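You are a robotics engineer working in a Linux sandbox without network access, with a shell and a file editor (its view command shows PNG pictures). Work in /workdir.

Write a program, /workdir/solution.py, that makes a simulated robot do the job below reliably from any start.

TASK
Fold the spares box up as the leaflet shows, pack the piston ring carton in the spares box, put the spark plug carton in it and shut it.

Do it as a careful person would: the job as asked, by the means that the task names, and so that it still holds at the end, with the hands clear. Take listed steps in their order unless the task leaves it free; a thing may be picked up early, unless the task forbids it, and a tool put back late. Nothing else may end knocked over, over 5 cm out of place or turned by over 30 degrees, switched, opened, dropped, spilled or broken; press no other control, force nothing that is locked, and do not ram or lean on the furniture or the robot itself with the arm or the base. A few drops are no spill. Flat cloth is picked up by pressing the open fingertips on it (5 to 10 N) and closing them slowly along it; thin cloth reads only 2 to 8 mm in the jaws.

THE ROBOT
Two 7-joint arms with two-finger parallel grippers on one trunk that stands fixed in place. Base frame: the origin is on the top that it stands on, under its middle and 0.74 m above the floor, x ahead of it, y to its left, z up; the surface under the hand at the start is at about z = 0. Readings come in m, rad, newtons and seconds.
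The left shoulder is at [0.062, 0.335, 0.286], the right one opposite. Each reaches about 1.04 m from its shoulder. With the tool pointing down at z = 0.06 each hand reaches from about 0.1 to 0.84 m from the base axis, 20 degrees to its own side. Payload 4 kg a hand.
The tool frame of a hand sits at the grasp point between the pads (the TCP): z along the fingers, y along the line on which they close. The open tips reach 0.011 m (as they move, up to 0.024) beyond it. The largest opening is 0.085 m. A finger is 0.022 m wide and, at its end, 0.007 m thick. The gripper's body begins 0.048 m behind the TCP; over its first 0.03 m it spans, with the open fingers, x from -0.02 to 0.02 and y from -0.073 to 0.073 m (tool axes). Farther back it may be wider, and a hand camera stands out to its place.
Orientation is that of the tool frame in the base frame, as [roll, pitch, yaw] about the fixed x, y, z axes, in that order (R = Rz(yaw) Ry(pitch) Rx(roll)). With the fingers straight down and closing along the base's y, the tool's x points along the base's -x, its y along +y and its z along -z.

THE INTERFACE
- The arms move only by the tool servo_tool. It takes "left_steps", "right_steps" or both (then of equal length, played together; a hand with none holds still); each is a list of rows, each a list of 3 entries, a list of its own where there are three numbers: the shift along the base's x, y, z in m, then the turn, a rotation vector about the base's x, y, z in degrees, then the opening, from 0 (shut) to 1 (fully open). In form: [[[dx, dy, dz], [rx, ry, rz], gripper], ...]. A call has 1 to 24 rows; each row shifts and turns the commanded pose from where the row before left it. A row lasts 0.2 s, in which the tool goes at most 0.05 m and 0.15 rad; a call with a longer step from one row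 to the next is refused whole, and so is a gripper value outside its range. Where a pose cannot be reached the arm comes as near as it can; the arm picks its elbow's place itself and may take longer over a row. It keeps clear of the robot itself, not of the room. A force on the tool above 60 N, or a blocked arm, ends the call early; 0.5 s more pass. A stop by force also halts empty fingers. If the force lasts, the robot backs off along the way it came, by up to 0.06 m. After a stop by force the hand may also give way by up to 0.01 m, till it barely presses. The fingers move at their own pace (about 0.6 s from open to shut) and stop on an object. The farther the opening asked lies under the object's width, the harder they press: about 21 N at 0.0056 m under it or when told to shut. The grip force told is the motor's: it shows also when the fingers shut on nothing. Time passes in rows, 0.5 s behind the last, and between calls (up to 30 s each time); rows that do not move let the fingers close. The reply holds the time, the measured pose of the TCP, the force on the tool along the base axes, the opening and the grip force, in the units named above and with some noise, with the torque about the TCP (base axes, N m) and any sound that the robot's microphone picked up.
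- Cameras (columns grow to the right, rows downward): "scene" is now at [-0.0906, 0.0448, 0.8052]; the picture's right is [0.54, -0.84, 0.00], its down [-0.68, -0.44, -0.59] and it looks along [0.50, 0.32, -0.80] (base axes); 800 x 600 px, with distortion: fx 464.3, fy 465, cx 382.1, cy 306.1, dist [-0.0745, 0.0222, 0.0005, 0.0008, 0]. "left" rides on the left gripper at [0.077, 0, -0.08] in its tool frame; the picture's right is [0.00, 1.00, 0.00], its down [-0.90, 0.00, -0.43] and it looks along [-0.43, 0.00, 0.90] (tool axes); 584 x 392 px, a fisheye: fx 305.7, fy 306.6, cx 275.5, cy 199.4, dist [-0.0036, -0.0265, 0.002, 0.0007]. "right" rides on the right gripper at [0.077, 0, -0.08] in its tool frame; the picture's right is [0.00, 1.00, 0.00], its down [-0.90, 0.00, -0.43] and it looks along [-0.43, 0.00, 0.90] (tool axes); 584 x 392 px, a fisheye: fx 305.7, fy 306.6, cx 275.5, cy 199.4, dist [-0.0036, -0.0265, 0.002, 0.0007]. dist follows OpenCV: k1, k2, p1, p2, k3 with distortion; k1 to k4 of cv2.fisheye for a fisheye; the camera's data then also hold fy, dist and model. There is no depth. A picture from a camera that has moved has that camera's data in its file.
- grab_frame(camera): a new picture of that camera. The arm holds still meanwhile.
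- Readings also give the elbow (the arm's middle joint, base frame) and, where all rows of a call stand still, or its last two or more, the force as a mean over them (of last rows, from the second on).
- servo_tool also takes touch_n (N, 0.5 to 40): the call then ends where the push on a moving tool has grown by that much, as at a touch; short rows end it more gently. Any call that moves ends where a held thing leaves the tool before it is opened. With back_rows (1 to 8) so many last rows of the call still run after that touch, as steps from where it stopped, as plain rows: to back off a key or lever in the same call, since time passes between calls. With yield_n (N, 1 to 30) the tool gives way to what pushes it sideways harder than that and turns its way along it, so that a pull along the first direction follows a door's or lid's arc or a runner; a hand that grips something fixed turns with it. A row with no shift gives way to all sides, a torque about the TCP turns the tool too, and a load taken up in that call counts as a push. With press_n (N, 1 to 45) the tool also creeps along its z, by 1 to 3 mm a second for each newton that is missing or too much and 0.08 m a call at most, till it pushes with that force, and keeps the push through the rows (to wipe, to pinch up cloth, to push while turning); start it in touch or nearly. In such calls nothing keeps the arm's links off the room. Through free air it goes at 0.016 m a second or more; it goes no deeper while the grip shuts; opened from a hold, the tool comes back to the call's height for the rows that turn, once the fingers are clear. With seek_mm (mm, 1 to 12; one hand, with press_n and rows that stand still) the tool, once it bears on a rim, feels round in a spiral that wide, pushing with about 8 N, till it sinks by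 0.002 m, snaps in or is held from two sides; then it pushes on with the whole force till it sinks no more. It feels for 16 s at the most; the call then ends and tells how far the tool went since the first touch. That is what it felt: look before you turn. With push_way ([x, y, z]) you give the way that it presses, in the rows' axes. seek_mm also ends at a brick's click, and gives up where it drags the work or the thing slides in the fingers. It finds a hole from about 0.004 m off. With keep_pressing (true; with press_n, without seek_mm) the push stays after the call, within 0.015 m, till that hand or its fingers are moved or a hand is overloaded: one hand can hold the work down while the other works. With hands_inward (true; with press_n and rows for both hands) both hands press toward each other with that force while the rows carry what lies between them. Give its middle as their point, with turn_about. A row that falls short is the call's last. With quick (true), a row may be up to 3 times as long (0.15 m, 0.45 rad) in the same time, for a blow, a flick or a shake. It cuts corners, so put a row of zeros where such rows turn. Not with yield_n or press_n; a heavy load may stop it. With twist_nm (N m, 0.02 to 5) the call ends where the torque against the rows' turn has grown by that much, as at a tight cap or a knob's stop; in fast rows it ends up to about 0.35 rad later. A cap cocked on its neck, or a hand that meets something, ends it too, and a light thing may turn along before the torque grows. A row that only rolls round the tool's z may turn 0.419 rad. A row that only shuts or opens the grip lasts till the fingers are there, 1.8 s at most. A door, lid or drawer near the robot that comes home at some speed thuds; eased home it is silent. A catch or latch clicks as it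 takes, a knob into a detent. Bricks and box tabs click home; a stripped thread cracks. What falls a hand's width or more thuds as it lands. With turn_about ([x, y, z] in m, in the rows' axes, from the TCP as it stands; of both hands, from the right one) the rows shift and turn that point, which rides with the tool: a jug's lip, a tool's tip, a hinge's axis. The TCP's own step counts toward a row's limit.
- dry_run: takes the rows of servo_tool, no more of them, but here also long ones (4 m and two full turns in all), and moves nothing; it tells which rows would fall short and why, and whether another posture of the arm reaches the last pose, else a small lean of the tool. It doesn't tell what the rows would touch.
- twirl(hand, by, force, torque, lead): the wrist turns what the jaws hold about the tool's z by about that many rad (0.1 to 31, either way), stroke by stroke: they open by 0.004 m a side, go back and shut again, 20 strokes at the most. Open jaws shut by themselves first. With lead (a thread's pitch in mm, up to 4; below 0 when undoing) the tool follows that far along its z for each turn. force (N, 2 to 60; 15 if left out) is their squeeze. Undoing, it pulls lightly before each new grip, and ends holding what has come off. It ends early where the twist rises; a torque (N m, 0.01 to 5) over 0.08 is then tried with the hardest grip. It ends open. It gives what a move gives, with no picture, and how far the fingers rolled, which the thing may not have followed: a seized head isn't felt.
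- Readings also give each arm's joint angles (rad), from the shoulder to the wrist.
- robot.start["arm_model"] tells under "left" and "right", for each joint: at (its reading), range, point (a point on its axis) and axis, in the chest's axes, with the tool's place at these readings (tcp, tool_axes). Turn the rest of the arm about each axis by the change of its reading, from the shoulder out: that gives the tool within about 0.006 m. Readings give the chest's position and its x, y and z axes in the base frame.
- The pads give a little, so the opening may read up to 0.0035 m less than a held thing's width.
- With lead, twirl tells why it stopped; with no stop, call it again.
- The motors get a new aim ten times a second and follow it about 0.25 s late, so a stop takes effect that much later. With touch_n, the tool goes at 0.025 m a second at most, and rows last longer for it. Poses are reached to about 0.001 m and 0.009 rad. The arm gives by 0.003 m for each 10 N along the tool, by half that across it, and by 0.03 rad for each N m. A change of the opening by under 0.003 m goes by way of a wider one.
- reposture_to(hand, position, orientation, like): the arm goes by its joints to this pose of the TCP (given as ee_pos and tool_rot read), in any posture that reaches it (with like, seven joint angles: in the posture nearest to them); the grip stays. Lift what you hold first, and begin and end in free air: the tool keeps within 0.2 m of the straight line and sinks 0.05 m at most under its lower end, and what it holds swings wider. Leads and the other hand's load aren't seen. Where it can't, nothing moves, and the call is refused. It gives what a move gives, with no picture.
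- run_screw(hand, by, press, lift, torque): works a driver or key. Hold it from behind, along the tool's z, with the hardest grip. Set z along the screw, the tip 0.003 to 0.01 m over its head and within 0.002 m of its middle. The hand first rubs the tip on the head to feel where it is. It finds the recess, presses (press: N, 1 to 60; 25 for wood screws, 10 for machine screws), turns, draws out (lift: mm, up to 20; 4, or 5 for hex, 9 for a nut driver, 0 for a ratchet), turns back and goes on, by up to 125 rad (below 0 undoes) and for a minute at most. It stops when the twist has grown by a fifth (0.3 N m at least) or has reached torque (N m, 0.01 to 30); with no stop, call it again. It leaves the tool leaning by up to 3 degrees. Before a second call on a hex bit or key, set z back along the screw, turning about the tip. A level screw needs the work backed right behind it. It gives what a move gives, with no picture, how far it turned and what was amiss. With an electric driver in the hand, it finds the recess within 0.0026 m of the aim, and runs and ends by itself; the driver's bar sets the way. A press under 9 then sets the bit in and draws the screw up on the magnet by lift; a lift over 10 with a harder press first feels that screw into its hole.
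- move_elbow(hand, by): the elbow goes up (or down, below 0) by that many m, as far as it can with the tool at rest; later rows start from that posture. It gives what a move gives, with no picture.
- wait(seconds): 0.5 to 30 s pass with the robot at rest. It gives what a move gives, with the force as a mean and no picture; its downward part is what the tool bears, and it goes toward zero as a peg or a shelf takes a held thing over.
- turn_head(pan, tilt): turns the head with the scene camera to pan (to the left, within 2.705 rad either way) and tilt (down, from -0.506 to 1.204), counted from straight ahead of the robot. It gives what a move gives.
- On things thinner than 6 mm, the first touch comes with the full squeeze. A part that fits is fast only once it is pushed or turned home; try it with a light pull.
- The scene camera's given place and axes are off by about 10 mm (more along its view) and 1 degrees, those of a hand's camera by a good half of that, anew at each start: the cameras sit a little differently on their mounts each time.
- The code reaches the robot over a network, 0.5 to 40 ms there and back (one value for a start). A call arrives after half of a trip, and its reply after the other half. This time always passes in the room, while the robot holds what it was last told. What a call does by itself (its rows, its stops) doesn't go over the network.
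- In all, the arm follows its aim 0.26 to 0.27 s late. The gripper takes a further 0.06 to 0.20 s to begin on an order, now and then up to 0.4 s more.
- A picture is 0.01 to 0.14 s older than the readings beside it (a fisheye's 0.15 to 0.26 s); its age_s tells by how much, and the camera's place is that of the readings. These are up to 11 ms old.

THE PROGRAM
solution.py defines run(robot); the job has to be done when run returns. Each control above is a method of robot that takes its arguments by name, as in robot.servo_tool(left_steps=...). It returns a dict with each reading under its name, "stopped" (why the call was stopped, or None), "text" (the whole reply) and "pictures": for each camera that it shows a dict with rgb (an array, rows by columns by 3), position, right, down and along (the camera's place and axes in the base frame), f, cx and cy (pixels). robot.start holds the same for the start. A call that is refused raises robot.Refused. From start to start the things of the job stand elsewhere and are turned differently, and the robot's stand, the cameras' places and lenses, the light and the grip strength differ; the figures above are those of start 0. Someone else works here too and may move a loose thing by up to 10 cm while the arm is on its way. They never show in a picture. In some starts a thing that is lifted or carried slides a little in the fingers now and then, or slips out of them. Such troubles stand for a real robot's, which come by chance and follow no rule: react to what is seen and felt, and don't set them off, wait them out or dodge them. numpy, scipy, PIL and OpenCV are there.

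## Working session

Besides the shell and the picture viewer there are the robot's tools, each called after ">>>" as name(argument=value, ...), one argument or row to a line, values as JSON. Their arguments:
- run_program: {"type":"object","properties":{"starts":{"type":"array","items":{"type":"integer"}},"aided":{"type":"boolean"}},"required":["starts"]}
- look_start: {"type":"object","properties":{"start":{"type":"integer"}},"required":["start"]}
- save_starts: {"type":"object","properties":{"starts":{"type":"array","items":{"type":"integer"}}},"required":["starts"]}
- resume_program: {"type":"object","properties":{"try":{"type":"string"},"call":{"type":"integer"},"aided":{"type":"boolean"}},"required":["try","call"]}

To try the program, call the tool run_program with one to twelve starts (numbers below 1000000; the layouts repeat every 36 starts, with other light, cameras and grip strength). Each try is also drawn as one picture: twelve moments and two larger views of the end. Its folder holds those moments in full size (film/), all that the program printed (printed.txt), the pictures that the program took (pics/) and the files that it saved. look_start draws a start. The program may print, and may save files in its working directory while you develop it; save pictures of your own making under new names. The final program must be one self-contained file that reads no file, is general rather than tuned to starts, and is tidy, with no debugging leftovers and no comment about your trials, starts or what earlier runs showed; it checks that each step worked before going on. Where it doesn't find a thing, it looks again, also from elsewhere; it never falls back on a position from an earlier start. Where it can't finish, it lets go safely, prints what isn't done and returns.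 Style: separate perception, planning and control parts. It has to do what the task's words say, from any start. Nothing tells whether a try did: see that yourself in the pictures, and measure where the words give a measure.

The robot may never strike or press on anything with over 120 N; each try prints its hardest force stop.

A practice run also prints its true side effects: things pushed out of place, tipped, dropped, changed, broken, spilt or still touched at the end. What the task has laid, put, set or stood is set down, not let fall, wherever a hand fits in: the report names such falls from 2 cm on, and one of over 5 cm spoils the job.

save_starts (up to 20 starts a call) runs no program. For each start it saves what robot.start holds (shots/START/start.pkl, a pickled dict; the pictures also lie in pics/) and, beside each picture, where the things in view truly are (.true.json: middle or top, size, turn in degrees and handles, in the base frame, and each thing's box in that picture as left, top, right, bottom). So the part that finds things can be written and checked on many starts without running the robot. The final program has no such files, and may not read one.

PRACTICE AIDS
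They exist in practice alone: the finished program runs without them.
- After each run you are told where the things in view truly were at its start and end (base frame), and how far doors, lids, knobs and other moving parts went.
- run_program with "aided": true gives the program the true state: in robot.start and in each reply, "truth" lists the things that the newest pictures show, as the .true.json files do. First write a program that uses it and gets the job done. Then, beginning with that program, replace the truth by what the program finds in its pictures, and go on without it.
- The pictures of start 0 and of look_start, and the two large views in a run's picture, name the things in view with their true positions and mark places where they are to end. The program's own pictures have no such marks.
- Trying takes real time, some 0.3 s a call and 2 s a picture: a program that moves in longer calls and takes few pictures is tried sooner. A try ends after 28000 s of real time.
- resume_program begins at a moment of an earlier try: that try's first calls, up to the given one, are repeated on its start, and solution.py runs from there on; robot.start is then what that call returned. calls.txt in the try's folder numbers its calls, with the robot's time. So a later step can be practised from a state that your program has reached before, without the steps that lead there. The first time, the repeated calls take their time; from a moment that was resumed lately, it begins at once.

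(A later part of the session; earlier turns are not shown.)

>>> run_program(
  starts=[8,10,11,12,13,14,15,17,18,19,20,21],
  aided=true,
)

```text
start 8: the program ran to its end; ended at 713 s after 322 calls; force stops 0; side effects: none; picture: runs/054_start8/film.png
truly, at the start (base frame, m): spares box middle [0.333, 0.37, 0.002], turned 53.0 degrees; piston ring carton middle [0.598, 0.053, 0.009], turned -17.0 degrees; spares box inside top [0.331, 0.371, 0.003], turned 53.0 degrees; spark plug carton middle [0.608, 0.311, 0.011], turned 1.0 degrees; bottle cap middle [0.587, -0.544, 0.194], turned 135.0 degrees; solvent bottle middle [0.587, -0.544, 0.099], turned 135.0 degrees; wash pan middle [0.75, -0.382, 0.051], turned 135.0 degrees; spares box right back ear middle [0.323, 0.518, 0.002], turned to 0.0 degrees (shut 90.0, open 0.0); spares box right side middle [0.401, 0.46, 0.002], turned to -0.0 degrees (shut 90.0, open 0.0); spares box right lid wing middle [0.241, 0.567, 0.002], turned to 0.0 degrees (shut 90.0, open 0.0); spares box right front ear middle [0.478, 0.4, 0.002], turned to -0.0 degrees (shut 90.0, open 0.0); spares box back wall middle [0.255, 0.429, 0.002], turned to -0.0 degrees (shut 90.0, open 0.0); spares box lid middle [0.182, 0.485, 0.002], turned to 0.0 degrees (shut 90.0, open 0.0); spares box front wall middle [0.41, 0.311, 0.002], turned to -0.0 degrees (shut 90.0, open 0.0); spares box lid flap middle [0.112, 0.538, 0.002], turned to 0.0 degrees (shut 90.0, open 0.0); spares box wall top middle [0.433, 0.294, 0.002], turned to -0.0 degrees (shut 90.0, open 0.0)
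truly, at the end (base frame, m): spares box middle [0.516, 0.221, 0.002], turned 45.0 degrees; spares box lid middle [0.511, 0.226, 0.053], turned to 92.3 degrees (shut 90.0, open 0.0); spares box wall top middle [0.564, 0.172, 0.053], turned to 81.2 degrees (shut 90.0, open 0.0); spares box left lid wing middle [0.455, 0.166, 0.033], turned to 92.2 degrees (shut 90.0, open 0.0); spares box lid flap middle [0.558, 0.178, 0.032], turned to 87.3 degrees (shut 90.0, open 0.0); spares box left side middle [0.454, 0.159, 0.027], turned to 89.2 degrees (shut 90.0, open 0.0); spares box inner wall middle [0.561, 0.175, 0.028], turned to 97.9 degrees (shut 90.0, open 0.0); sweet wrapper middle [0.514, 0.006, 0.0], its own corners [[0.527, 0.023, 0.0], [0.492, 0.004, 0.0], [0.5, -0.012, 0.0], [0.535, 0.007, 0.0]], 100% lying open; spares box back wall middle [0.464, 0.272, 0.027], turned to 87.5 degrees (shut 90.0, open 0.0); spares box left back ear middle [0.426, 0.228, 0.027], turned to 89.5 degrees (shut 90.0, open 0.0); pebble middle [0.52, 0.029, 0.002], turned -175.0 degrees; spares box front wall middle [0.567, 0.17, 0.027], turned to 89.5 degrees (shut 90.0, open 0.0); spares box right lid wing middle [0.571, 0.281, 0.033], turned to 89.8 degrees (shut 90.0, open 0.0); spares box right side middle [0.577, 0.282, 0.027], turned to 89.4 degrees (shut 90.0, open 0.0); fallen leaf middle [0.785, 0.035, 0.002], turned 18.0 degrees; fallen leaf middle [0.768, 0.144, 0.002], turned 100.0 degrees
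truly, parts that move: spares box right back ear turns from 90 (shut) to 0 (open) degrees: 0 at the start, -26.1 to 171.1 on the way, 89.4 at the end; spares box right side turns from 90 (shut) to 0 (open) degrees: -0 at the start, -0 to 145.6 on the way, 89.4 at the end; spares box right lid wing turns from 90 (shut) to 0 (open) degrees: 0 at the start, 0 to 152.7 on the way, 89.8 at the end; spares box right front ear turns from 90 (shut) to 0 (open) degrees: -0 at the start, -26.2 to 168 on the way, 89.6 at the end; spares box back wall turns from 90 (shut) to 0 (open) degrees: -0 at the start, -0.3 to 90.5 on the way, 87.5 at the end; spares box lid turns from 90 (shut) to 0 (open) degrees: 0 at the start, -1.1 to 92.3 on the way, 92.3 at the end; spares box front wall turns from 90 (shut) to 0 (open) degrees: -0 at the start, -0 to 90.7 on the way, 89.5 at the end; spares box lid flap turns from 90 (shut) to 0 (open) degrees: 0 at the start, 0 to 107.1 on the way, 87.3 at the end

start 10: the program ran to its end; ended at 667 s after 300 calls; force stops 0; side effects: none; picture: runs/054_start10/film.png
truly, at the start (base frame, m): spares box middle [0.38, 0.341, 0.002], turned 33.0 degrees; piston ring carton middle [0.579, 0.265, 0.009], turned 12.0 degrees; spares box inside top [0.379, 0.342, 0.003], turned 33.0 degrees; spark plug carton middle [0.516, 0.059, 0.011], turned -25.0 degrees; box leaflet middle [0.228, 0.025, 0.133], turned 131.0 degrees; spares box right lid wing middle [0.361, 0.557, 0.002], turned to 0.0 degrees (shut 90.0, open 0.0); spares box right back ear middle [0.422, 0.483, 0.002], turned to 0.0 degrees (shut 90.0, open 0.0); spares box lid middle [0.278, 0.5, 0.002], turned to -0.0 degrees (shut 90.0, open 0.0);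 spares box back wall middle [0.327, 0.423, 0.002], turned to -0.0 degrees (shut 90.0, open 0.0); spares box lid flap middle [0.23, 0.574, 0.002], turned to 0.0 degrees (shut 90.0, open 0.0); sweet wrapper middle [0.514, -0.065, 0.0], its own corners [[0.527, -0.048, 0.0], [0.492, -0.067, 0.0], [0.5, -0.082, 0.0], [0.535, -0.064, 0.0]], 100% lying open; spares box right side middle [0.474, 0.401, 0.002], turned to -0.0 degrees (shut 90.0, open 0.0); spares box left front ear middle [0.338, 0.198, 0.002], turned to -0.0 degrees (shut 90.0, open 0.0); spares box left lid wing middle [0.191, 0.448, 0.002], turned to 0.0 degrees (shut 90.0, open 0.0); spares box left back ear middle [0.233, 0.362, 0.002], turned to 0.0 degrees (shut 90.0, open 0.0); spares box inner wall middle [0.463, 0.211, 0.002], turned to -0.0 degrees (shut 90.0, open 0.0)
truly, at the end (base frame, m): spares box middle [0.514, 0.224, 0.002], turned 45.0 degrees; spares box lid middle [0.509, 0.229, 0.053], turned to 91.7 degrees (shut 90.0, open 0.0); spares box wall top middle [0.562, 0.175, 0.053], turned to 81.2 degrees (shut 90.0, open 0.0); pebble middle [0.52, -0.042, 0.002], turned -175.0 degrees; spares box left lid wing middle [0.453, 0.169, 0.034], turned to 90.0 degrees (shut 90.0, open 0.0); spares box lid flap middle [0.556, 0.181, 0.033], turned to 87.9 degrees (shut 90.0, open 0.0); sweet wrapper middle [0.514, -0.065, 0.0], its own corners [[0.527, -0.048, 0.0], [0.492, -0.067, 0.0], [0.5, -0.082, 0.0], [0.535, -0.064, 0.0]], 100% lying open; spares box left side middle [0.452, 0.163, 0.027], turned to 89.2 degrees (shut 90.0, open 0.0); spares box inner wall middle [0.559, 0.178, 0.028], turned to 97.9 degrees (shut 90.0, open 0.0); spares box back wall middle [0.463, 0.275, 0.027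], turned to 87.5 degrees (shut 90.0, open 0.0); spares box left back ear middle [0.424, 0.231, 0.027], turned to 89.5 degrees (shut 90.0, open 0.0); spares box front wall middle [0.564, 0.172, 0.027], turned to 89.5 degrees (shut 90.0, open 0.0); spares box right lid wing middle [0.569, 0.284, 0.034], turned to 89.3 degrees (shut 90.0, open 0.0); spares box right side middle [0.575, 0.284, 0.027], turned to 90.1 degrees (shut 90.0, open 0.0); fallen leaf middle [0.785, -0.036, 0.002], turned 18.0 degrees; fallen leaf middle [0.768, 0.073, 0.002], turned 100.0 degrees
truly, parts that move: spares box right lid wing turns from 90 (shut) to 0 (open) degrees: 0 at the start, 0 to 151.8 on the way, 89.3 at the end; spares box right back ear turns from 90 (shut) to 0 (open) degrees: 0 at the start, -26.7 to 171.2 on the way, 89.5 at the end; spares box lid turns from 90 (shut) to 0 (open) degrees: -0 at the start, -0.9 to 91.7 on the way, 91.7 at the end; spares box back wall turns from 90 (shut) to 0 (open) degrees: -0 at the start, -0.2 to 90.5 on the way, 87.5 at the end; spares box lid flap turns from 90 (shut) to 0 (open) degrees: 0 at the start, 0 to 108.2 on the way, 87.9 at the end; spares box right side turns from 90 (shut) to 0 (open) degrees: -0 at the start, -0 to 145.8 on the way, 90.1 at the end; spares box left front ear turns from 90 (shut) to 0 (open) degrees: -0 at the start, -21.5 to 171.3 on the way, 89.6 at the end; spares box left lid wing turns from 90 (shut) to 0 (open) degrees: 0 at the start, 0 to 153.7 on the way, 90 at the end

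start 11: the program ran to its end; ended at 714 s after 319 calls; force stops 0; side effects: none; picture: runs/054_start11/film.png
truly, at the start (base frame, m): spares box middle [0.341, 0.308, 0.002], turned 45.0 degrees; piston ring carton middle [0.548, 0.176, 0.009], turned -33.0 degrees; spares box inside top [0.34, 0.309, 0.003], turned 45.0 degrees; spark plug carton middle [0.621, 0.118, 0.011], turned 23.0 degrees; bottle cap middle [0.587, -0.615, 0.194], turned 135.0 degrees; solvent bottle middle [0.587, -0.615, 0.099], turned 135.0 degrees; spares box right side middle [0.421, 0.387, 0.002], turned to -0.0 degrees (shut 90.0, open 0.0); spares box right back ear middle [0.353, 0.456, 0.002], turned to 0.0 degrees (shut 90.0, open 0.0); wash pan middle [0.75, -0.453, 0.051], turned 135.0 degrees; spares box right front ear middle [0.489, 0.317, 0.002], turned to -0.0 degrees (shut 90.0, open 0.0); spares box right lid wing middle [0.279, 0.516, 0.002], turned to 0.0 degrees (shut 90.0, open 0.0); spares box back wall middle [0.273, 0.377, 0.002], turned to -0.0 degrees (shut 90.0, open 0.0); spares box front wall middle [0.409, 0.239, 0.002], turned to -0.0 degrees (shut 90.0, open 0.0); spares box lid middle [0.209, 0.443, 0.002], turned to 0.0 degrees (shut 90.0, open 0.0); spares box wall top middle [0.43, 0.218, 0.002], turned to -0.0 degrees (shut 90.0, open 0.0); spares box inner wall middle [0.45, 0.198, 0.002], turned to -0.0 degrees (shut 90.0, open 0.0)
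truly, at the end (base frame, m): spares box lid middle [0.509, 0.231, 0.053], turned to 92.4 degrees (shut 90.0, open 0.0); spares box wall top middle [0.563, 0.177, 0.053], turned to 81.5 degrees (shut 90.0, open 0.0); pebble middle [0.52, -0.042, 0.002], turned -175.0 degrees; spares box left lid wing middle [0.453, 0.171, 0.033], turned to 90.3 degrees (shut 90.0, open 0.0); spares box lid flap middle [0.557, 0.183, 0.032], turned to 87.3 degrees (shut 90.0, open 0.0); sweet wrapper middle [0.514, -0.065, 0.0], its own corners [[0.527, -0.048, 0.0], [0.492, -0.067, 0.0], [0.5, -0.082, 0.0], [0.535, -0.064, 0.0]], 100% lying open; spares box left side middle [0.453, 0.165, 0.027], turned to 89.3 degrees (shut 90.0, open 0.0); spares box inner wall middle [0.56, 0.18, 0.028], turned to 97.6 degrees (shut 90.0, open 0.0); spares box back wall middle [0.463, 0.277, 0.027], turned to 87.5 degrees (shut 90.0, open 0.0); spares box left back ear middle [0.425, 0.233, 0.027], turned to 89.4 degrees (shut 90.0, open 0.0); spares box front wall middle [0.565, 0.175, 0.027], turned to 89.5 degrees (shut 90.0, open 0.0); spares box right lid wing middle [0.57, 0.287, 0.033], turned to 88.5 degrees (shut 90.0, open 0.0); spares box right side middle [0.576, 0.287, 0.027], turned to 89.6 degrees (shut 90.0, open 0.0); fallen leaf middle [0.785, -0.036, 0.002], turned 18.0 degrees; fallen leaf middle [0.768, 0.073, 0.002], turned 100.0 degrees; box leaflet middle [0.204, 0.076, 0.133], turned 139.0 degrees
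truly, parts that move: spares box right side turns from 90 (shut) to 0 (open) degrees: -0 at the start, -0 to 144.6 on the way, 89.6 at the end; spares box right back ear turns from 90 (shut) to 0 (open) degrees: 0 at the start, -23.3 to 166.4 on the way, 89.4 at the end; spares box right front ear turns from 90 (shut) to 0 (open) degrees: -0 at the start, -23.3 to 168.1 on the way, 89.6 at the end; spares box right lid wing turns from 90 (shut) to 0 (open) degrees: 0 at the start, 0 to 150.4 on the way, 88.5 at the end; spares box back wall turns from 90 (shut) to 0 (open) degrees: -0 at the start, -0.1 to 90.5 on the way, 87.5 at the end; spares box front wall turns from 90 (shut) to 0 (open) degrees: -0 at the start, -0 to 90.7 on the way, 89.5 at the end; spares box lid turns from 90 (shut) to 0 (open) degrees: 0 at the start, -0.5 to 92.4 on the way, 92.4 at the end; spares box wall top turns from 90 (shut) to 0 (open) degrees: -0 at the start, -0 to 97.7 on the way, 81.5 at the end

start 12: the program ran to its end; ended at 707 s after 320 calls; force stops 0; side effects: none; picture: runs/054_start12/film.png
truly, at the start (base frame, m): spares box middle [0.346, 0.395, 0.002], turned 24.0 degrees; piston ring carton middle [0.661, 0.21, 0.009], turned 112.0 degrees; spares box inside top [0.345, 0.397, 0.003], turned 24.0 degrees; spark plug carton middle [0.546, 0.095, 0.011], turned 163.0 degrees; box leaflet middle [0.209, 0.063, 0.133], turned 127.0 degrees; spares box right back ear middle [0.41, 0.529, 0.002], turned to 0.0 degrees (shut 90.0, open 0.0); spares box right side middle [0.449, 0.44, 0.002], turned to -0.0 degrees (shut 90.0, open 0.0); spares box right lid wing middle [0.362, 0.612, 0.002], turned to 0.0 degrees (shut 90.0,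 open 0.0); sweet wrapper middle [0.514, 0.006, 0.0], its own corners [[0.527, 0.023, 0.0], [0.492, 0.004, 0.0], [0.5, -0.012, 0.0], [0.535, 0.007, 0.0]], 100% lying open; pebble middle [0.52, 0.029, 0.002], turned -175.0 degrees; spares box right front ear middle [0.487, 0.351, 0.002], turned to -0.0 degrees (shut 90.0, open 0.0); spares box back wall middle [0.307, 0.485, 0.002], turned to -0.0 degrees (shut 90.0, open 0.0); spares box lid middle [0.27, 0.569, 0.002], turned to -0.0 degrees (shut 90.0, open 0.0); spares box front wall middle [0.385, 0.306, 0.002], turned to -0.0 degrees (shut 90.0, open 0.0); spares box wall top middle [0.396, 0.28, 0.002], turned to -0.0 degrees (shut 90.0, open 0.0); spares box inner wall middle [0.407, 0.254, 0.002], turned to -0.0 degrees (shut 90.0, open 0.0)
truly, at the end (base frame, m): spares box middle [0.518, 0.221, 0.002], turned 45.0 degrees; spares box lid middle [0.513, 0.226, 0.053], turned to 92.3 degrees (shut 90.0, open 0.0); spares box wall top middle [0.566, 0.173, 0.053], turned to 81.2 degrees (shut 90.0, open 0.0); spares box left lid wing middle [0.457, 0.167, 0.033], turned to 91.3 degrees (shut 90.0, open 0.0); spares box lid flap middle [0.56, 0.178, 0.032], turned to 87.3 degrees (shut 90.0, open 0.0); spares box left side middle [0.456, 0.16, 0.027], turned to 89.3 degrees (shut 90.0, open 0.0); spares box inner wall middle [0.564, 0.175, 0.028], turned to 97.9 degrees (shut 90.0, open 0.0); spares box back wall middle [0.467, 0.273, 0.027], turned to 87.5 degrees (shut 90.0, open 0.0); spares box left back ear middle [0.429, 0.229, 0.027], turned to 89.4 degrees (shut 90.0, open 0.0); sweet wrapper middle [0.514, 0.006, 0.0], its own corners [[0.527, 0.023, 0.0], [0.492, 0.004, 0.0], [0.5, -0.012, 0.0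], [0.535, 0.007, 0.0]], 100% lying open; spares box front wall middle [0.569, 0.17, 0.027], turned to 89.5 degrees (shut 90.0, open 0.0); pebble middle [0.52, 0.029, 0.002], turned -175.0 degrees; spares box right lid wing middle [0.574, 0.282, 0.033], turned to 87.9 degrees (shut 90.0, open 0.0); spares box right side middle [0.58, 0.282, 0.027], turned to 89.6 degrees (shut 90.0, open 0.0); fallen leaf middle [0.785, 0.035, 0.002], turned 18.0 degrees; fallen leaf middle [0.768, 0.144, 0.002], turned 100.0 degrees
truly, parts that move: spares box right back ear turns from 90 (shut) to 0 (open) degrees: 0 at the start, -24.8 to 172 on the way, 89.4 at the end; spares box right side turns from 90 (shut) to 0 (open) degrees: -0 at the start, -0 to 145.1 on the way, 89.6 at the end; spares box right lid wing turns from 90 (shut) to 0 (open) degrees: 0 at the start, 0 to 148.5 on the way, 87.9 at the end; spares box right front ear turns from 90 (shut) to 0 (open) degrees: -0 at the start, -24.8 to 169.4 on the way, 89.6 at the end; spares box back wall turns from 90 (shut) to 0 (open) degrees: -0 at the start, -0.1 to 90.5 on the way, 87.5 at the end; spares box lid turns from 90 (shut) to 0 (open) degrees: -0 at the start, -0.4 to 92.3 on the way, 92.3 at the end; spares box front wall turns from 90 (shut) to 0 (open) degrees: -0 at the start, -0.1 to 90.7 on the way, 89.5 at the end; spares box wall top turns from 90 (shut) to 0 (open) degrees: -0 at the start, -0 to 97.3 on the way, 81.2 at the end

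start 13: the program ran to its end; ended at 696 s after 314 calls; force stops 0; side effects: none; picture: runs/054_start13/film.png
truly, at the start (base frame, m): spares box middle [0.346, 0.274, 0.002], turned 49.0 degrees; piston ring carton middle [0.608, 0.089, 0.009], turned -91.0 degrees; spares box inside top [0.344, 0.275, 0.003], turned 49.0 degrees; spark plug carton middle [0.697, 0.143, 0.011], turned 152.0 degrees; bottle cap middle [0.587, -0.615, 0.194], turned 135.0 degrees; solvent bottle middle [0.587, -0.615, 0.099], turned 135.0 degrees; spares box right side middle [0.42, 0.358, 0.002], turned to -0.0 degrees (shut 90.0, open 0.0); spares box right back ear middle [0.347, 0.422, 0.002], turned to 0.0 degrees (shut 90.0, open 0.0); wash pan middle [0.75, -0.453, 0.051], turned 135.0 degrees; spares box right front ear middle [0.493, 0.293, 0.002], turned to -0.0 degrees (shut 90.0, open 0.0); spares box right lid wing middle [0.269, 0.477, 0.002], turned to 0.0 degrees (shut 90.0, open 0.0); spares box back wall middle [0.273, 0.338, 0.002], turned to -0.0 degrees (shut 90.0, open 0.0); spares box front wall middle [0.419, 0.21, 0.002], turned to -0.0 degrees (shut 90.0, open 0.0); spares box wall top middle [0.44, 0.19, 0.002], turned to -0.0 degrees (shut 90.0, open 0.0); spares box lid middle [0.204, 0.399, 0.002], turned to 0.0 degrees (shut 90.0, open 0.0); spares box inner wall middle [0.461, 0.172, 0.002], turned to -0.0 degrees (shut 90.0, open 0.0)
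truly, at the end (base frame, m): spares box lid middle [0.512, 0.23, 0.053], turned to 91.7 degrees (shut 90.0, open 0.0); spares box wall top middle [0.566, 0.176, 0.053], turned to 81.5 degrees (shut 90.0, open 0.0); pebble middle [0.52, -0.042, 0.002], turned -175.0 degrees; spares box left lid wing middle [0.457, 0.169, 0.034], turned to 90.1 degrees (shut 90.0, open 0.0); spares box lid flap middle [0.56, 0.182, 0.033], turned to 87.9 degrees (shut 90.0, open 0.0); sweet wrapper middle [0.514, -0.065, 0.0], its own corners [[0.527, -0.048, 0.0], [0.492, -0.067, 0.0], [0.5, -0.082, 0.0], [0.535, -0.064, 0.0]], 100% lying open; spares box left side middle [0.456, 0.162, 0.027], turned to 89.2 degrees (shut 90.0, open 0.0); spares box inner wall middle [0.563, 0.179, 0.028], turned to 97.6 degrees (shut 90.0, open 0.0); spares box back wall middle [0.465, 0.275, 0.027], turned to 87.5 degrees (shut 90.0, open 0.0); spares box front wall middle [0.568, 0.174, 0.027], turned to 89.5 degrees (shut 90.0, open 0.0); spares box right lid wing middle [0.572, 0.286, 0.034], turned to 89.4 degrees (shut 90.0, open 0.0); spares box right side middle [0.578, 0.286, 0.027], turned to 89.8 degrees (shut 90.0, open 0.0); fallen leaf middle [0.785, -0.036, 0.002], turned 18.0 degrees; fallen leaf middle [0.768, 0.073, 0.002], turned 100.0 degrees; box leaflet middle [0.239, 0.016, 0.133], turned 133.0 degrees; clean cotton waste middle [0.846, -0.296, 0.016]
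truly, parts that move: spares box right side turns from 90 (shut) to 0 (open) degrees: -0 at the start, -0 to 145.1 on the way, 89.8 at the end; spares box right back ear turns from 90 (shut) to 0 (open) degrees: 0 at the start, -24.7 to 166.9 on the way, 89.4 at the end; spares box right front ear turns from 90 (shut) to 0 (open) degrees: -0 at the start, -24.7 to 166.7 on the way, 89.6 at the end; spares box right lid wing turns from 90 (shut) to 0 (open) degrees: 0 at the start, 0 to 152 on the way, 89.4 at the end; spares box back wall turns from 90 (shut) to 0 (open) degrees: -0 at the start, -0.1 to 90.5 on the way, 87.5 at the end; spares box front wall turns from 90 (shut) to 0 (open) degrees: -0 at the start, -0 to 90.6 on the way, 89.5 at the end; spares box wall top turns from 90 (shut) to 0 (open) degrees: -0 at the start, -0 to 96.9 on the way, 81.5 at the end; spares box lid turns from 90 (shut) to 0 (open) degrees: 0 at the start, -0.4 to 91.7 on the way, 91.7 at the end

start 14: the program ran to its end; ended at 757 s after 339 calls; force stops 0; side effects: none; picture: runs/054_start14/film.png
truly, at the start (base frame, m): spares box middle [0.421, 0.282, 0.002], turned 48.0 degrees; piston ring carton middle [0.58, 0.014, 0.009], turned 60.0 degrees; spares box inside top [0.42, 0.283, 0.003], turned 48.0 degrees; spark plug carton middle [0.673, 0.068, 0.011], turned 50.0 degrees; spares box right back ear middle [0.424, 0.43, 0.002], turned to 0.0 degrees (shut 90.0, open 0.0); spares box right side middle [0.496, 0.365, 0.002], turned to -0.0 degrees (shut 90.0, open 0.0); spares box back wall middle [0.349, 0.347, 0.002], turned to -0.0 degrees (shut 90.0, open 0.0); spares box right lid wing middle [0.346, 0.486, 0.002], turned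 to 0.0 degrees (shut 90.0, open 0.0); spares box right front ear middle [0.569, 0.3, 0.002], turned to -0.0 degrees (shut 90.0, open 0.0); bottle cap middle [0.587, -0.615, 0.194], turned 135.0 degrees; spares box lid middle [0.28, 0.408, 0.002], turned to 0.0 degrees (shut 90.0, open 0.0); spares box front wall middle [0.494, 0.217, 0.002], turned to -0.0 degrees (shut 90.0, open 0.0); spares box wall top middle [0.515, 0.197, 0.002], turned to -0.0 degrees (shut 90.0, open 0.0); spares box left back ear middle [0.274, 0.263, 0.002], turned to 0.0 degrees (shut 90.0, open 0.0); spares box left side middle [0.346, 0.198, 0.002], turned to -0.0 degrees (shut 90.0, open 0.0); spares box inner wall middle [0.536, 0.178, 0.002], turned to -0.0 degrees (shut 90.0, open 0.0)
truly, at the end (base frame, m): spares box lid middle [0.51, 0.229, 0.053], turned to 91.8 degrees (shut 90.0, open 0.0); spares box wall top middle [0.563, 0.175, 0.053], turned to 81.3 degrees (shut 90.0, open 0.0); pebble middle [0.52, -0.042, 0.002], turned -175.0 degrees; spares box left lid wing middle [0.454, 0.168, 0.034], turned to 89.6 degrees (shut 90.0, open 0.0); spares box lid flap middle [0.557, 0.181, 0.033], turned to 87.8 degrees (shut 90.0, open 0.0); sweet wrapper middle [0.514, -0.065, 0.0], its own corners [[0.527, -0.048, 0.0], [0.492, -0.067, 0.0], [0.5, -0.082, 0.0], [0.535, -0.064, 0.0]], 100% lying open; spares box left side middle [0.453, 0.162, 0.027], turned to 89.2 degrees (shut 90.0, open 0.0); spares box inner wall middle [0.56, 0.178, 0.028], turned to 97.8 degrees (shut 90.0, open 0.0); spares box back wall middle [0.463, 0.275, 0.027], turned to 87.5 degrees (shut 90.0, open 0.0); spares box front wall middle [0.565, 0.173, 0.027], turned to 89.5 degrees (shut 90.0,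 open 0.0); spares box right lid wing middle [0.57, 0.284, 0.034], turned to 90.3 degrees (shut 90.0, open 0.0); spares box right side middle [0.576, 0.285, 0.027], turned to 89.4 degrees (shut 90.0, open 0.0); fallen leaf middle [0.785, -0.036, 0.002], turned 18.0 degrees; fallen leaf middle [0.768, 0.073, 0.002], turned 100.0 degrees; box leaflet middle [0.201, 0.045, 0.133], turned 132.0 degrees; clean cotton waste middle [0.846, -0.296, 0.016]
truly, parts that move: spares box right back ear turns from 90 (shut) to 0 (open) degrees: 0 at the start, -23.3 to 169.4 on the way, 89.4 at the end; spares box right side turns from 90 (shut) to 0 (open) degrees: -0 at the start, -0 to 144.6 on the way, 89.4 at the end; spares box back wall turns from 90 (shut) to 0 (open) degrees: -0 at the start, -0.1 to 90.5 on the way, 87.5 at the end; spares box right lid wing turns from 90 (shut) to 0 (open) degrees: 0 at the start, 0 to 154.3 on the way, 90.3 at the end; spares box right front ear turns from 90 (shut) to 0 (open) degrees: -0 at the start, -23.3 to 165.8 on the way, 89.6 at the end; spares box lid turns from 90 (shut) to 0 (open) degrees: 0 at the start, -0.5 to 91.8 on the way, 91.8 at the end; spares box front wall turns from 90 (shut) to 0 (open) degrees: -0 at the start, -0 to 90.7 on the way, 89.5 at the end; spares box wall top turns from 90 (shut) to 0 (open) degrees: -0 at the start, -0.8 to 97.2 on the way, 81.3 at the end

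start 15: the program ran to its end; ended at 728 s after 333 calls; force stops 0; side effects: none; picture: runs/054_start15/film.png
truly, at the start (base frame, m): spares box middle [0.319, 0.389, 0.002], turned 42.0 degrees; piston ring carton middle [0.645, 0.213, 0.009], turned -167.0 degrees; spares box inside top [0.318, 0.39, 0.003], turned 42.0 degrees; spark plug carton middle [0.624, 0.113, 0.011], turned -34.0 degrees; bottle cap middle [0.587, -0.544, 0.194], turned 135.0 degrees; solvent bottle middle [0.587, -0.544, 0.099], turned 135.0 degrees; spares box right back ear middle [0.338, 0.535, 0.002], turned to 0.0 degrees (shut 90.0, open 0.0); spares box right side middle [0.403, 0.463, 0.002], turned to -0.0 degrees (shut 90.0, open 0.0); spares box right lid wing middle [0.267, 0.6, 0.002], turned to 0.0 degrees (shut 90.0, open 0.0); spares box right front ear middle [0.467, 0.39, 0.002], turned to -0.0 degrees (shut 90.0, open 0.0); spares box back wall middle [0.254, 0.462, 0.002], turned to -0.0 degrees (shut 90.0, open 0.0); wash pan middle [0.75, -0.382, 0.051], turned 135.0 degrees; spares box lid middle [0.193, 0.53, 0.002], turned to 0.0 degrees (shut 90.0, open 0.0); spares box front wall middle [0.383, 0.316, 0.002], turned to -0.0 degrees (shut 90.0, open 0.0); spares box wall top middle [0.402, 0.294, 0.002], turned to -0.0 degrees (shut 90.0, open 0.0); spares box lid flap middle [0.135, 0.596, 0.002], turned to 0.0 degrees (shut 90.0, open 0.0)
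truly, at the end (base frame, m): spares box middle [0.515, 0.223, 0.002], turned 45.0 degrees; spares box lid middle [0.51, 0.229, 0.054], turned to 91.6 degrees (shut 90.0, open 0.0); spares box wall top middle [0.563, 0.175, 0.053], turned to 81.3 degrees (shut 90.0, open 0.0); spares box left lid wing middle [0.454, 0.169, 0.034], turned to 90.7 degrees (shut 90.0, open 0.0); spares box lid flap middle [0.558, 0.18, 0.034], turned to 88.0 degrees (shut 90.0, open 0.0); spares box left side middle [0.453, 0.162, 0.027], turned to 89.2 degrees (shut 90.0, open 0.0); spares box inner wall middle [0.561, 0.177, 0.028], turned to 97.8 degrees (shut 90.0, open 0.0); sweet wrapper middle [0.514, 0.006, 0.0], its own corners [[0.527, 0.023, 0.0], [0.492, 0.004, 0.0], [0.5, -0.012, 0.0], [0.535, 0.007, 0.0]], 100% lying open; spares box back wall middle [0.464, 0.275, 0.027], turned to 87.4 degrees (shut 90.0, open 0.0); spares box left back ear middle [0.426, 0.231, 0.027], turned to 89.5 degrees (shut 90.0, open 0.0); pebble middle [0.52, 0.029, 0.002], turned -175.0 degrees; spares box front wall middle [0.566, 0.172, 0.027], turned to 89.5 degrees (shut 90.0, open 0.0); spares box right lid wing middle [0.571, 0.284, 0.034], turned to 89.5 degrees (shut 90.0, open 0.0); spares box right side middle [0.577, 0.284, 0.027], turned to 89.6 degrees (shut 90.0, open 0.0); fallen leaf middle [0.785, 0.035, 0.002], turned 18.0 degrees; box leaflet middle [0.24, 0.092, 0.133], turned 128.0 degrees
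truly, parts that move: spares box right back ear turns from 90 (shut) to 0 (open) degrees: 0 at the start, -27.6 to 171.3 on the way, 89.4 at the end; spares box right side turns from 90 (shut) to 0 (open) degrees: -0 at the start, -0 to 146.1 on the way, 89.6 at the end; spares box right lid wing turns from 90 (shut) to 0 (open) degrees: 0 at the start, 0 to 151.8 on the way, 89.5 at the end; spares box right front ear turns from 90 (shut) to 0 (open) degrees: -0 at the start, -27.6 to 168.4 on the way, 89.6 at the end; spares box back wall turns from 90 (shut) to 0 (open) degrees: -0 at the start, -0.3 to 90.5 on the way, 87.4 at the end; spares box lid turns from 90 (shut) to 0 (open) degrees: 0 at the start, -0.5 to 91.6 on the way, 91.6 at the end; spares box front wall turns from 90 (shut) to 0 (open) degrees: -0 at the start, -0 to 90.6 on the way, 89.5 at the end; spares box wall top turns from 90 (shut) to 0 (open) degrees: -0 at the start, -0 to 97.9 on the way, 81.3 at the end

start 17: the program ran to its end; ended at 702 s after 319 calls; force stops 0; side effects: none; picture: runs/054_start17/film.png
truly, at the start (base frame, m): spares box middle [0.321, 0.301, 0.002], turned 31.0 degrees; piston ring carton middle [0.547, 0.115, 0.009], turned -1.0 degrees; spares box inside top [0.32, 0.302, 0.003], turned 31.0 degrees; spark plug carton middle [0.675, 0.007, 0.011], turned 64.0 degrees; bottle cap middle [0.587, -0.615, 0.194], turned 135.0 degrees; solvent bottle middle [0.587, -0.615, 0.099], turned 135.0 degrees; spares box right back ear middle [0.369, 0.441, 0.002], turned to 0.0 degrees (shut 90.0, open 0.0); spares box right side middle [0.418, 0.358, 0.002], turned to -0.0 degrees (shut 90.0, open 0.0); spares box right lid wing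 middle [0.311, 0.518, 0.002], turned to 0.0 degrees (shut 90.0, open 0.0); wash pan middle [0.75, -0.453, 0.051], turned 135.0 degrees; spares box right front ear middle [0.467, 0.274, 0.002], turned to -0.0 degrees (shut 90.0, open 0.0); spares box back wall middle [0.272, 0.385, 0.002], turned to -0.0 degrees (shut 90.0, open 0.0); spares box lid middle [0.225, 0.464, 0.002], turned to 0.0 degrees (shut 90.0, open 0.0); spares box front wall middle [0.371, 0.217, 0.002], turned to -0.0 degrees (shut 90.0, open 0.0); spares box lid flap middle [0.181, 0.539, 0.002], turned to 0.0 degrees (shut 90.0, open 0.0); spares box wall top middle [0.385, 0.192, 0.002], turned to -0.0 degrees (shut 90.0, open 0.0)
truly, at the end (base frame, m): spares box middle [0.513, 0.224, 0.002], turned 45.0 degrees; spares box inside top [0.511, 0.225, 0.003], turned 45.0 degrees; spares box lid middle [0.508, 0.229, 0.052], turned to 92.7 degrees (shut 90.0, open 0.0); spares box wall top middle [0.561, 0.176, 0.053], turned to 81.4 degrees (shut 90.0, open 0.0); pebble middle [0.52, -0.042, 0.002], turned -175.0 degrees; spares box left lid wing middle [0.451, 0.17, 0.033], turned to 90.7 degrees (shut 90.0, open 0.0); sweet wrapper middle [0.514, -0.065, 0.0], its own corners [[0.527, -0.048, 0.0], [0.492, -0.067, 0.0], [0.5, -0.082, 0.0], [0.535, -0.064, 0.0]], 100% lying open; spares box lid flap middle [0.555, 0.181, 0.031], turned to 87.0 degrees (shut 90.0, open 0.0); spares box left side middle [0.451, 0.163, 0.027], turned to 89.3 degrees (shut 90.0, open 0.0); spares box inner wall middle [0.558, 0.178, 0.028], turned to 97.7 degrees (shut 90.0, open 0.0); spares box back wall middle [0.461, 0.276, 0.027], turned to 87.5 degrees (shut 90.0, open 0.0); spares box left back ear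 middle [0.423, 0.232, 0.027], turned to 89.6 degrees (shut 90.0, open 0.0); spares box front wall middle [0.563, 0.173, 0.027], turned to 89.5 degrees (shut 90.0, open 0.0); spares box right lid wing middle [0.568, 0.285, 0.033], turned to 88.5 degrees (shut 90.0, open 0.0); spares box right side middle [0.574, 0.285, 0.027], turned to 89.5 degrees (shut 90.0, open 0.0); fallen leaf middle [0.785, -0.036, 0.002], turned 18.0 degrees
truly, parts that move: spares box right back ear turns from 90 (shut) to 0 (open) degrees: 0 at the start, -25.9 to 169.2 on the way, 89.4 at the end; spares box right side turns from 90 (shut) to 0 (open) degrees: -0 at the start, -0 to 145.4 on the way, 89.5 at the end; spares box right lid wing turns from 90 (shut) to 0 (open) degrees: 0 at the start, 0 to 150.2 on the way, 88.5 at the end; spares box right front ear turns from 90 (shut) to 0 (open) degrees: -0 at the start, -25.9 to 165.9 on the way, 89.6 at the end; spares box back wall turns from 90 (shut) to 0 (open) degrees: -0 at the start, -0.1 to 90.5 on the way, 87.5 at the end; spares box lid turns from 90 (shut) to 0 (open) degrees: 0 at the start, -0.9 to 92.7 on the way, 92.7 at the end; spares box front wall turns from 90 (shut) to 0 (open) degrees: -0 at the start, -0.1 to 90.6 on the way, 89.5 at the end; spares box lid flap turns from 90 (shut) to 0 (open) degrees: 0 at the start, 0 to 105.9 on the way, 87 at the end

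start 18: the program ran to its end; ended at 704 s after 321 calls; force stops 0; side effects: none; picture: runs/054_start18/film.png
truly, at the start (base frame, m): spares box middle [0.348, 0.381, 0.002], turned 36.0 degrees; piston ring carton middle [0.58, 0.123, 0.009], turned 114.0 degrees; spares box inside top [0.347, 0.382, 0.003], turned 36.0 degrees; spark plug carton middle [0.626, 0.226, 0.011], turned -42.0 degrees; bottle cap middle [0.587, -0.544, 0.194], turned 135.0 degrees; solvent bottle middle [0.587, -0.544, 0.099], turned 135.0 degrees; spares box right side middle [0.439, 0.447, 0.002], turned to -0.0 degrees (shut 90.0, open 0.0); spares box right back ear middle [0.383, 0.525, 0.002], turned to 0.0 degrees (shut 90.0, open 0.0); wash pan middle [0.75, -0.382, 0.051], turned 135.0 degrees; spares box right front ear middle [0.496, 0.367, 0.002], turned to -0.0 degrees (shut 90.0, open 0.0); spares box right lid wing middle [0.318, 0.596, 0.002], turned to 0.0 degrees (shut 90.0, open 0.0); spares box back wall middle [0.292, 0.46, 0.002], turned to -0.0 degrees (shut 90.0, open 0.0); spares box front wall middle [0.405, 0.302, 0.002], turned to -0.0 degrees (shut 90.0, open 0.0); spares box wall top middle [0.422, 0.279, 0.002], turned to -0.0 degrees (shut 90.0, open 0.0); spares box lid middle [0.238, 0.534, 0.002], turned to 0.0 degrees (shut 90.0, open 0.0); spares box inner wall middle [0.439, 0.255, 0.002], turned to -0.0 degrees (shut 90.0, open 0.0)
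truly, at the end (base frame, m): spares box middle [0.516, 0.221, 0.002], turned 45.0 degrees; spares box lid middle [0.51, 0.226, 0.053], turned to 91.8 degrees (shut 90.0, open 0.0); spares box wall top middle [0.564, 0.172, 0.053], turned to 80.8 degrees (shut 90.0, open 0.0); spares box left lid wing middle [0.455, 0.166, 0.034], turned to 90.3 degrees (shut 90.0, open 0.0); spares box lid flap middle [0.558, 0.178, 0.033], turned to 87.8 degrees (shut 90.0, open 0.0); spares box inner wall middle [0.561, 0.175, 0.028], turned to 98.3 degrees (shut 90.0, open 0.0); spares box left side middle [0.454, 0.16, 0.027], turned to 89.2 degrees (shut 90.0, open 0.0); spares box back wall middle [0.464, 0.273, 0.027], turned to 87.5 degrees (shut 90.0, open 0.0); spares box left back ear middle [0.426, 0.229, 0.027], turned to 89.5 degrees (shut 90.0, open 0.0); sweet wrapper middle [0.514, 0.006, 0.0], its own corners [[0.527, 0.023, 0.0], [0.492, 0.004, 0.0], [0.5, -0.012, 0.0], [0.535, 0.007, 0.0]], 100% lying open; spares box front wall middle [0.566, 0.17, 0.027], turned to 89.5 degrees (shut 90.0, open 0.0); pebble middle [0.52, 0.029, 0.002], turned -175.0 degrees; spares box right lid wing middle [0.571, 0.282, 0.034], turned to 89.7 degrees (shut 90.0, open 0.0); spares box right side middle [0.577, 0.282, 0.027], turned to 89.6 degrees (shut 90.0, open 0.0); fallen leaf middle [0.785, 0.035, 0.002], turned 18.0 degrees; fallen leaf middle [0.768, 0.144, 0.002], turned 100.0 degrees
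truly, parts that move: spares box right side turns from 90 (shut) to 0 (open) degrees: -0 at the start, -0 to 143.8 on the way, 89.6 at the end; spares box right back ear turns from 90 (shut) to 0 (open) degrees: 0 at the start, -21.2 to 166.5 on the way, 89.4 at the end; spares box right front ear turns from 90 (shut) to 0 (open) degrees: -0 at the start, -21.3 to 166.1 on the way, 89.6 at the end; spares box right lid wing turns from 90 (shut) to 0 (open) degrees: 0 at the start, 0 to 153.2 on the way, 89.7 at the end; spares box back wall turns from 90 (shut) to 0 (open) degrees: -0 at the start, -0.3 to 90.5 on the way, 87.5 at the end; spares box front wall turns from 90 (shut) to 0 (open) degrees: -0 at the start, -0 to 90.6 on the way, 89.5 at the end; spares box wall top turns from 90 (shut) to 0 (open) degrees: -0 at the start, -0 to 97.5 on the way, 80.8 at the end; spares box lid turns from 90 (shut) to 0 (open) degrees: 0 at the start, -0.5 to 91.8 on the way, 91.8 at the end

start 19: the program ran to its end; ended at 670 s after 301 calls; force stops 0; side effects: none; picture: runs/054_start19/film.png
truly, at the start (base frame, m): spares box middle [0.359, 0.358, 0.002], turned 31.0 degrees; piston ring carton middle [0.569, 0.193, 0.009], turned -172.0 degrees; spares box inside top [0.358, 0.36, 0.003], turned 31.0 degrees; spark plug carton middle [0.66, 0.149, 0.011], turned 16.0 degrees; solvent bottle middle [0.587, -0.544, 0.099], turned 135.0 degrees; spares box right lid wing middle [0.348, 0.575, 0.002], turned to 0.0 degrees (shut 90.0, open 0.0); spares box right back ear middle [0.406, 0.499, 0.002], turned to 0.0 degrees (shut 90.0, open 0.0); spares box right side middle [0.456, 0.415, 0.002], turned to -0.0 degrees (shut 90.0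, open 0.0); wash pan middle [0.75, -0.382, 0.051], turned 135.0 degrees; spares box lid middle [0.263, 0.521, 0.002], turned to 0.0 degrees (shut 90.0, open 0.0); spares box back wall middle [0.31, 0.442, 0.002], turned to -0.0 degrees (shut 90.0, open 0.0); spares box lid flap middle [0.218, 0.597, 0.002], turned to 0.0 degrees (shut 90.0, open 0.0); spares box right front ear middle [0.505, 0.331, 0.002], turned to -0.0 degrees (shut 90.0, open 0.0); spares box left lid wing middle [0.174, 0.472, 0.002], turned to 0.0 degrees (shut 90.0, open 0.0); spares box left back ear middle [0.213, 0.385, 0.002], turned to 0.0 degrees (shut 90.0, open 0.0); spares box front wall middle [0.409, 0.275, 0.002], turned to -0.0 degrees (shut 90.0, open 0.0)
truly, at the end (base frame, m): spares box middle [0.515, 0.225, 0.002], turned 45.0 degrees; spares box lid middle [0.51, 0.231, 0.054], turned to 90.9 degrees (shut 90.0, open 0.0); spares box wall top middle [0.564, 0.177, 0.053], turned to 81.0 degrees (shut 90.0, open 0.0); spares box left lid wing middle [0.455, 0.17, 0.035], turned to 90.9 degrees (shut 90.0, open 0.0); spares box lid flap middle [0.558, 0.183, 0.035], turned to 88.5 degrees (shut 90.0, open 0.0); spares box left side middle [0.454, 0.164, 0.027], turned to 89.1 degrees (shut 90.0, open 0.0); spares box inner wall middle [0.561, 0.18, 0.028], turned to 98.1 degrees (shut 90.0, open 0.0); sweet wrapper middle [0.514, 0.006, 0.0], its own corners [[0.527, 0.023, 0.0], [0.492, 0.004, 0.0], [0.5, -0.012, 0.0], [0.535, 0.007, 0.0]], 100% lying open; pebble middle [0.52, 0.029, 0.002], turned -175.0 degrees; spares box back wall middle [0.464, 0.277, 0.027], turned to 87.4 degrees (shut 90.0, open 0.0); spares box left back ear middle [0.425, 0.232, 0.027], turned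 to 89.4 degrees (shut 90.0, open 0.0); spares box front wall middle [0.566, 0.175, 0.027], turned to 89.5 degrees (shut 90.0, open 0.0); spares box right lid wing middle [0.571, 0.286, 0.035], turned to 89.2 degrees (shut 90.0, open 0.0); spares box right side middle [0.576, 0.287, 0.027], turned to 89.7 degrees (shut 90.0, open 0.0); fallen leaf middle [0.785, 0.035, 0.002], turned 18.0 degrees; fallen leaf middle [0.768, 0.144, 0.002], turned 100.0 degrees
truly, parts that move: spares box right lid wing turns from 90 (shut) to 0 (open) degrees: 0 at the start, 0 to 151.6 on the way, 89.2 at the end; spares box right back ear turns from 90 (shut) to 0 (open) degrees: 0 at the start, -23.8 to 171.6 on the way, 89.4 at the end; spares box right side turns from 90 (shut) to 0 (open) degrees: -0 at the start, -0 to 144.8 on the way, 89.7 at the end; spares box lid turns from 90 (shut) to 0 (open) degrees: 0 at the start, -0.5 to 90.9 on the way, 90.9 at the end; spares box back wall turns from 90 (shut) to 0 (open) degrees: -0 at the start, -0.3 to 90.5 on the way, 87.4 at the end; spares box lid flap turns from 90 (shut) to 0 (open) degrees: 0 at the start, 0 to 106.6 on the way, 88.5 at the end; spares box right front ear turns from 90 (shut) to 0 (open) degrees: -0 at the start, -23.8 to 167.4 on the way, 89.6 at the end; spares box left lid wing turns from 90 (shut) to 0 (open) degrees: 0 at the start, 0 to 155.2 on the way, 90.9 at the end

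start 20: the program ran to its end; ended at 653 s after 289 calls; force stops 0; side effects: none; picture: runs/054_start20/film.png
truly, at the start (base frame, m): spares box middle [0.312, 0.337, 0.002], turned 43.0 degrees; piston ring carton middle [0.569, 0.016, 0.009], turned -179.0 degrees; spares box inside top [0.311, 0.338, 0.003], turned 43.0 degrees; spark plug carton middle [0.684, 0.119, 0.011], turned -40.0 degrees; bottle cap middle [0.587, -0.615, 0.194], turned 135.0 degrees; solvent bottle middle [0.587, -0.615, 0.099], turned 135.0 degrees; spares box right side middle [0.394, 0.413, 0.002], turned to -0.0 degrees (shut 90.0, open 0.0); wash pan middle [0.75, -0.453, 0.051], turned 135.0 degrees; spares box right back ear middle [0.328, 0.484, 0.002], turned to 0.0 degrees (shut 90.0, open 0.0); spares box right front ear middle [0.46, 0.342, 0.002], turned to -0.0 degrees (shut 90.0, open 0.0); spares box right lid wing middle [0.256, 0.547, 0.002], turned to 0.0 degrees (shut 90.0, open 0.0); spares box back wall middle [0.246, 0.409, 0.002], turned to -0.0 degrees (shut 90.0, open 0.0); spares box front wall middle [0.378, 0.266, 0.002], turned to -0.0 degrees (shut 90.0, open 0.0); spares box wall top middle [0.398, 0.245, 0.002], turned to -0.0 degrees (shut 90.0, open 0.0); spares box lid middle [0.183, 0.476, 0.002], turned to 0.0 degrees (shut 90.0, open 0.0); spares box inner wall middle [0.417, 0.224, 0.002], turned to -0.0 degrees (shut 90.0, open 0.0)
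truly, at the end (base frame, m): spares box middle [0.517, 0.22, 0.002], turned 45.0 degrees; spares box inside top [0.515, 0.222, 0.003], turned 45.0 degrees; spares box lid middle [0.512, 0.226, 0.052], turned to 92.9 degrees (shut 90.0, open 0.0); spares box wall top middle [0.565, 0.172, 0.053], turned to 80.7 degrees (shut 90.0, open 0.0); pebble middle [0.52, -0.042, 0.002], turned -175.0 degrees; spares box left lid wing middle [0.455, 0.166, 0.033], turned to 91.2 degrees (shut 90.0, open 0.0); sweet wrapper middle [0.514, -0.065, 0.0], its own corners [[0.527, -0.048, 0.0], [0.492, -0.067, 0.0], [0.5, -0.082, 0.0], [0.535, -0.064, 0.0]], 100% lying open; spares box lid flap middle [0.559, 0.178, 0.03], turned to 86.8 degrees (shut 90.0, open 0.0); spares box left side middle [0.455, 0.16, 0.027], turned to 89.6 degrees (shut 90.0, open 0.0); spares box inner wall middle [0.562, 0.174, 0.028], turned to 98.4 degrees (shut 90.0, open 0.0); spares box back wall middle [0.466, 0.272, 0.027], turned to 87.5 degrees (shut 90.0, open 0.0); spares box left back ear middle [0.427, 0.229, 0.027], turned to 89.4 degrees (shut 90.0, open 0.0); spares box front wall middle [0.567, 0.169, 0.027], turned to 89.5 degrees (shut 90.0, open 0.0); spares box right lid wing middle [0.572, 0.281, 0.033], turned to 89.6 degrees (shut 90.0, open 0.0); spares box right side middle [0.578, 0.281, 0.027], turned to 89.6 degrees (shut 90.0, open 0.0); fallen leaf middle [0.785, -0.036, 0.002], turned 18.0 degrees
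truly, parts that move: spares box right side turns from 90 (shut) to 0 (open) degrees: -0 at the start, -0 to 145.8 on the way, 89.6 at the end; spares box right back ear turns from 90 (shut) to 0 (open) degrees: 0 at the start, -26.6 to 166.4 on the way, 89.4 at the end; spares box right front ear turns from 90 (shut) to 0 (open) degrees: -0 at the start, -26.6 to 165.5 on the way, 89.6 at the end; spares box right lid wing turns from 90 (shut) to 0 (open) degrees: 0 at the start, 0 to 152.2 on the way, 89.6 at the end; spares box back wall turns from 90 (shut) to 0 (open) degrees: -0 at the start, -0.1 to 90.5 on the way, 87.5 at the end; spares box front wall turns from 90 (shut) to 0 (open) degrees: -0 at the start, -0 to 90.6 on the way, 89.5 at the end; spares box wall top turns from 90 (shut) to 0 (open) degrees: -0 at the start, -0 to 97 on the way, 80.7 at the end; spares box lid turns from 90 (shut) to 0 (open) degrees: 0 at the start, -0.5 to 92.9 on the way, 92.9 at the end

start 21: the program ran to its end; ended at 600 s after 285 calls; force stops 0; side effects: none; picture: runs/054_start21/film.png
truly, at the start (base frame, m): spares box middle [0.326, 0.321, 0.002], turned 21.0 degrees; piston ring carton middle [0.535, 0.078, 0.009], turned -27.0 degrees; spares box inside top [0.325, 0.323, 0.003], turned 21.0 degrees; spark plug carton middle [0.539, 0.204, 0.011], turned -156.0 degrees; bottle cap middle [0.587, -0.615, 0.194], turned 135.0 degrees; solvent bottle middle [0.587, -0.615, 0.099], turned 135.0 degrees; spares box right lid wing middle [0.351, 0.537, 0.002], turned to 0.0 degrees (shut 90.0, open 0.0); wash pan middle [0.75, -0.453, 0.051], turned 135.0 degrees; spares box right back ear middle [0.395, 0.452, 0.002], turned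 to 0.0 degrees (shut 90.0, open 0.0); spares box lid flap middle [0.226, 0.579, 0.002], turned to 0.0 degrees (shut 90.0, open 0.0); spares box lid middle [0.257, 0.498, 0.002], turned to 0.0 degrees (shut 90.0, open 0.0); spares box back wall middle [0.291, 0.412, 0.002], turned to -0.0 degrees (shut 90.0, open 0.0); spares box right side middle [0.431, 0.362, 0.002], turned to -0.0 degrees (shut 90.0, open 0.0); spares box left lid wing middle [0.162, 0.464, 0.002], turned to 0.0 degrees (shut 90.0, open 0.0); clean cotton waste middle [0.846, -0.296, 0.016]
truly, at the end (base frame, m): spares box middle [0.437, 0.3, 0.002], turned 45.0 degrees; piston ring carton middle [0.658, 0.085, 0.009], turned 45.0 degrees; spares box inside top [0.436, 0.301, 0.003], turned 45.0 degrees; spark plug carton middle [0.597, 0.019, 0.011], turned 136.0 degrees; pebble middle [0.52, -0.042, 0.002], turned -175.0 degrees; sweet wrapper middle [0.514, -0.065, 0.0], its own corners [[0.527, -0.048, 0.0], [0.492, -0.067, 0.0], [0.5, -0.082, 0.0], [0.535, -0.064, 0.0]], 100% lying open; spares box left side middle [0.375, 0.238, 0.027], turned to 86.3 degrees (shut 90.0, open 0.0); spares box left front ear middle [0.444, 0.209, 0.029], turned to 87.1 degrees (shut 90.0, open 0.0); spares box left back ear middle [0.346, 0.307, 0.029], turned to 86.4 degrees (shut 90.0, open 0.0); spares box inner wall middle [0.521, 0.215, 0.043], turned to 45.2 degrees (shut 90.0, open 0.0); spares box right front ear middle [0.528, 0.292, 0.029], turned to 88.6 degrees (shut 90.0, open 0.0); spares box right back ear middle [0.431, 0.391, 0.029], turned to 87.5 degrees (shut 90.0, open 0.0); spares box right side middle [0.5, 0.362, 0.027], turned to 85.9 degrees (shut 90.0, open 0.0); spares box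 front wall middle [0.505, 0.231, 0.007], turned to 12.6 degrees (shut 90.0, open 0.0); spares box wall top middle [0.524, 0.212, 0.016], turned to 45.8 degrees (shut 90.0, open 0.0); spares box back wall middle [0.369, 0.369, 0.002], turned to 0.0 degrees (shut 90.0, open 0.0)
truly, parts that move: spares box right lid wing turns from 90 (shut) to 0 (open) degrees: 0 at the start, 0 to 0 on the way, 0 at the end; spares box right back ear turns from 90 (shut) to 0 (open) degrees: 0 at the start, -22.7 to 166.8 on the way, 87.5 at the end; spares box lid flap turns from 90 (shut) to 0 (open) degrees: 0 at the start, 0 to 0 on the way, 0 at the end; spares box lid turns from 90 (shut) to 0 (open) degrees: 0 at the start, -0.2 to 0.2 on the way, -0 at the end; spares box back wall turns from 90 (shut) to 0 (open) degrees: -0 at the start, -0.3 to 0.3 on the way, 0 at the end; spares box right side turns from 90 (shut) to 0 (open) degrees: -0 at the start, -0 to 144.4 on the way, 85.9 at the end; spares box left lid wing turns from 90 (shut) to 0 (open) degrees: 0 at the start, 0 to 0.2 on the way, 0.1 at the end; spares box front wall turns from 90 (shut) to 0 (open) degrees: -0 at the start, -0.1 to 90.8 on the way, 12.6 at the end
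```

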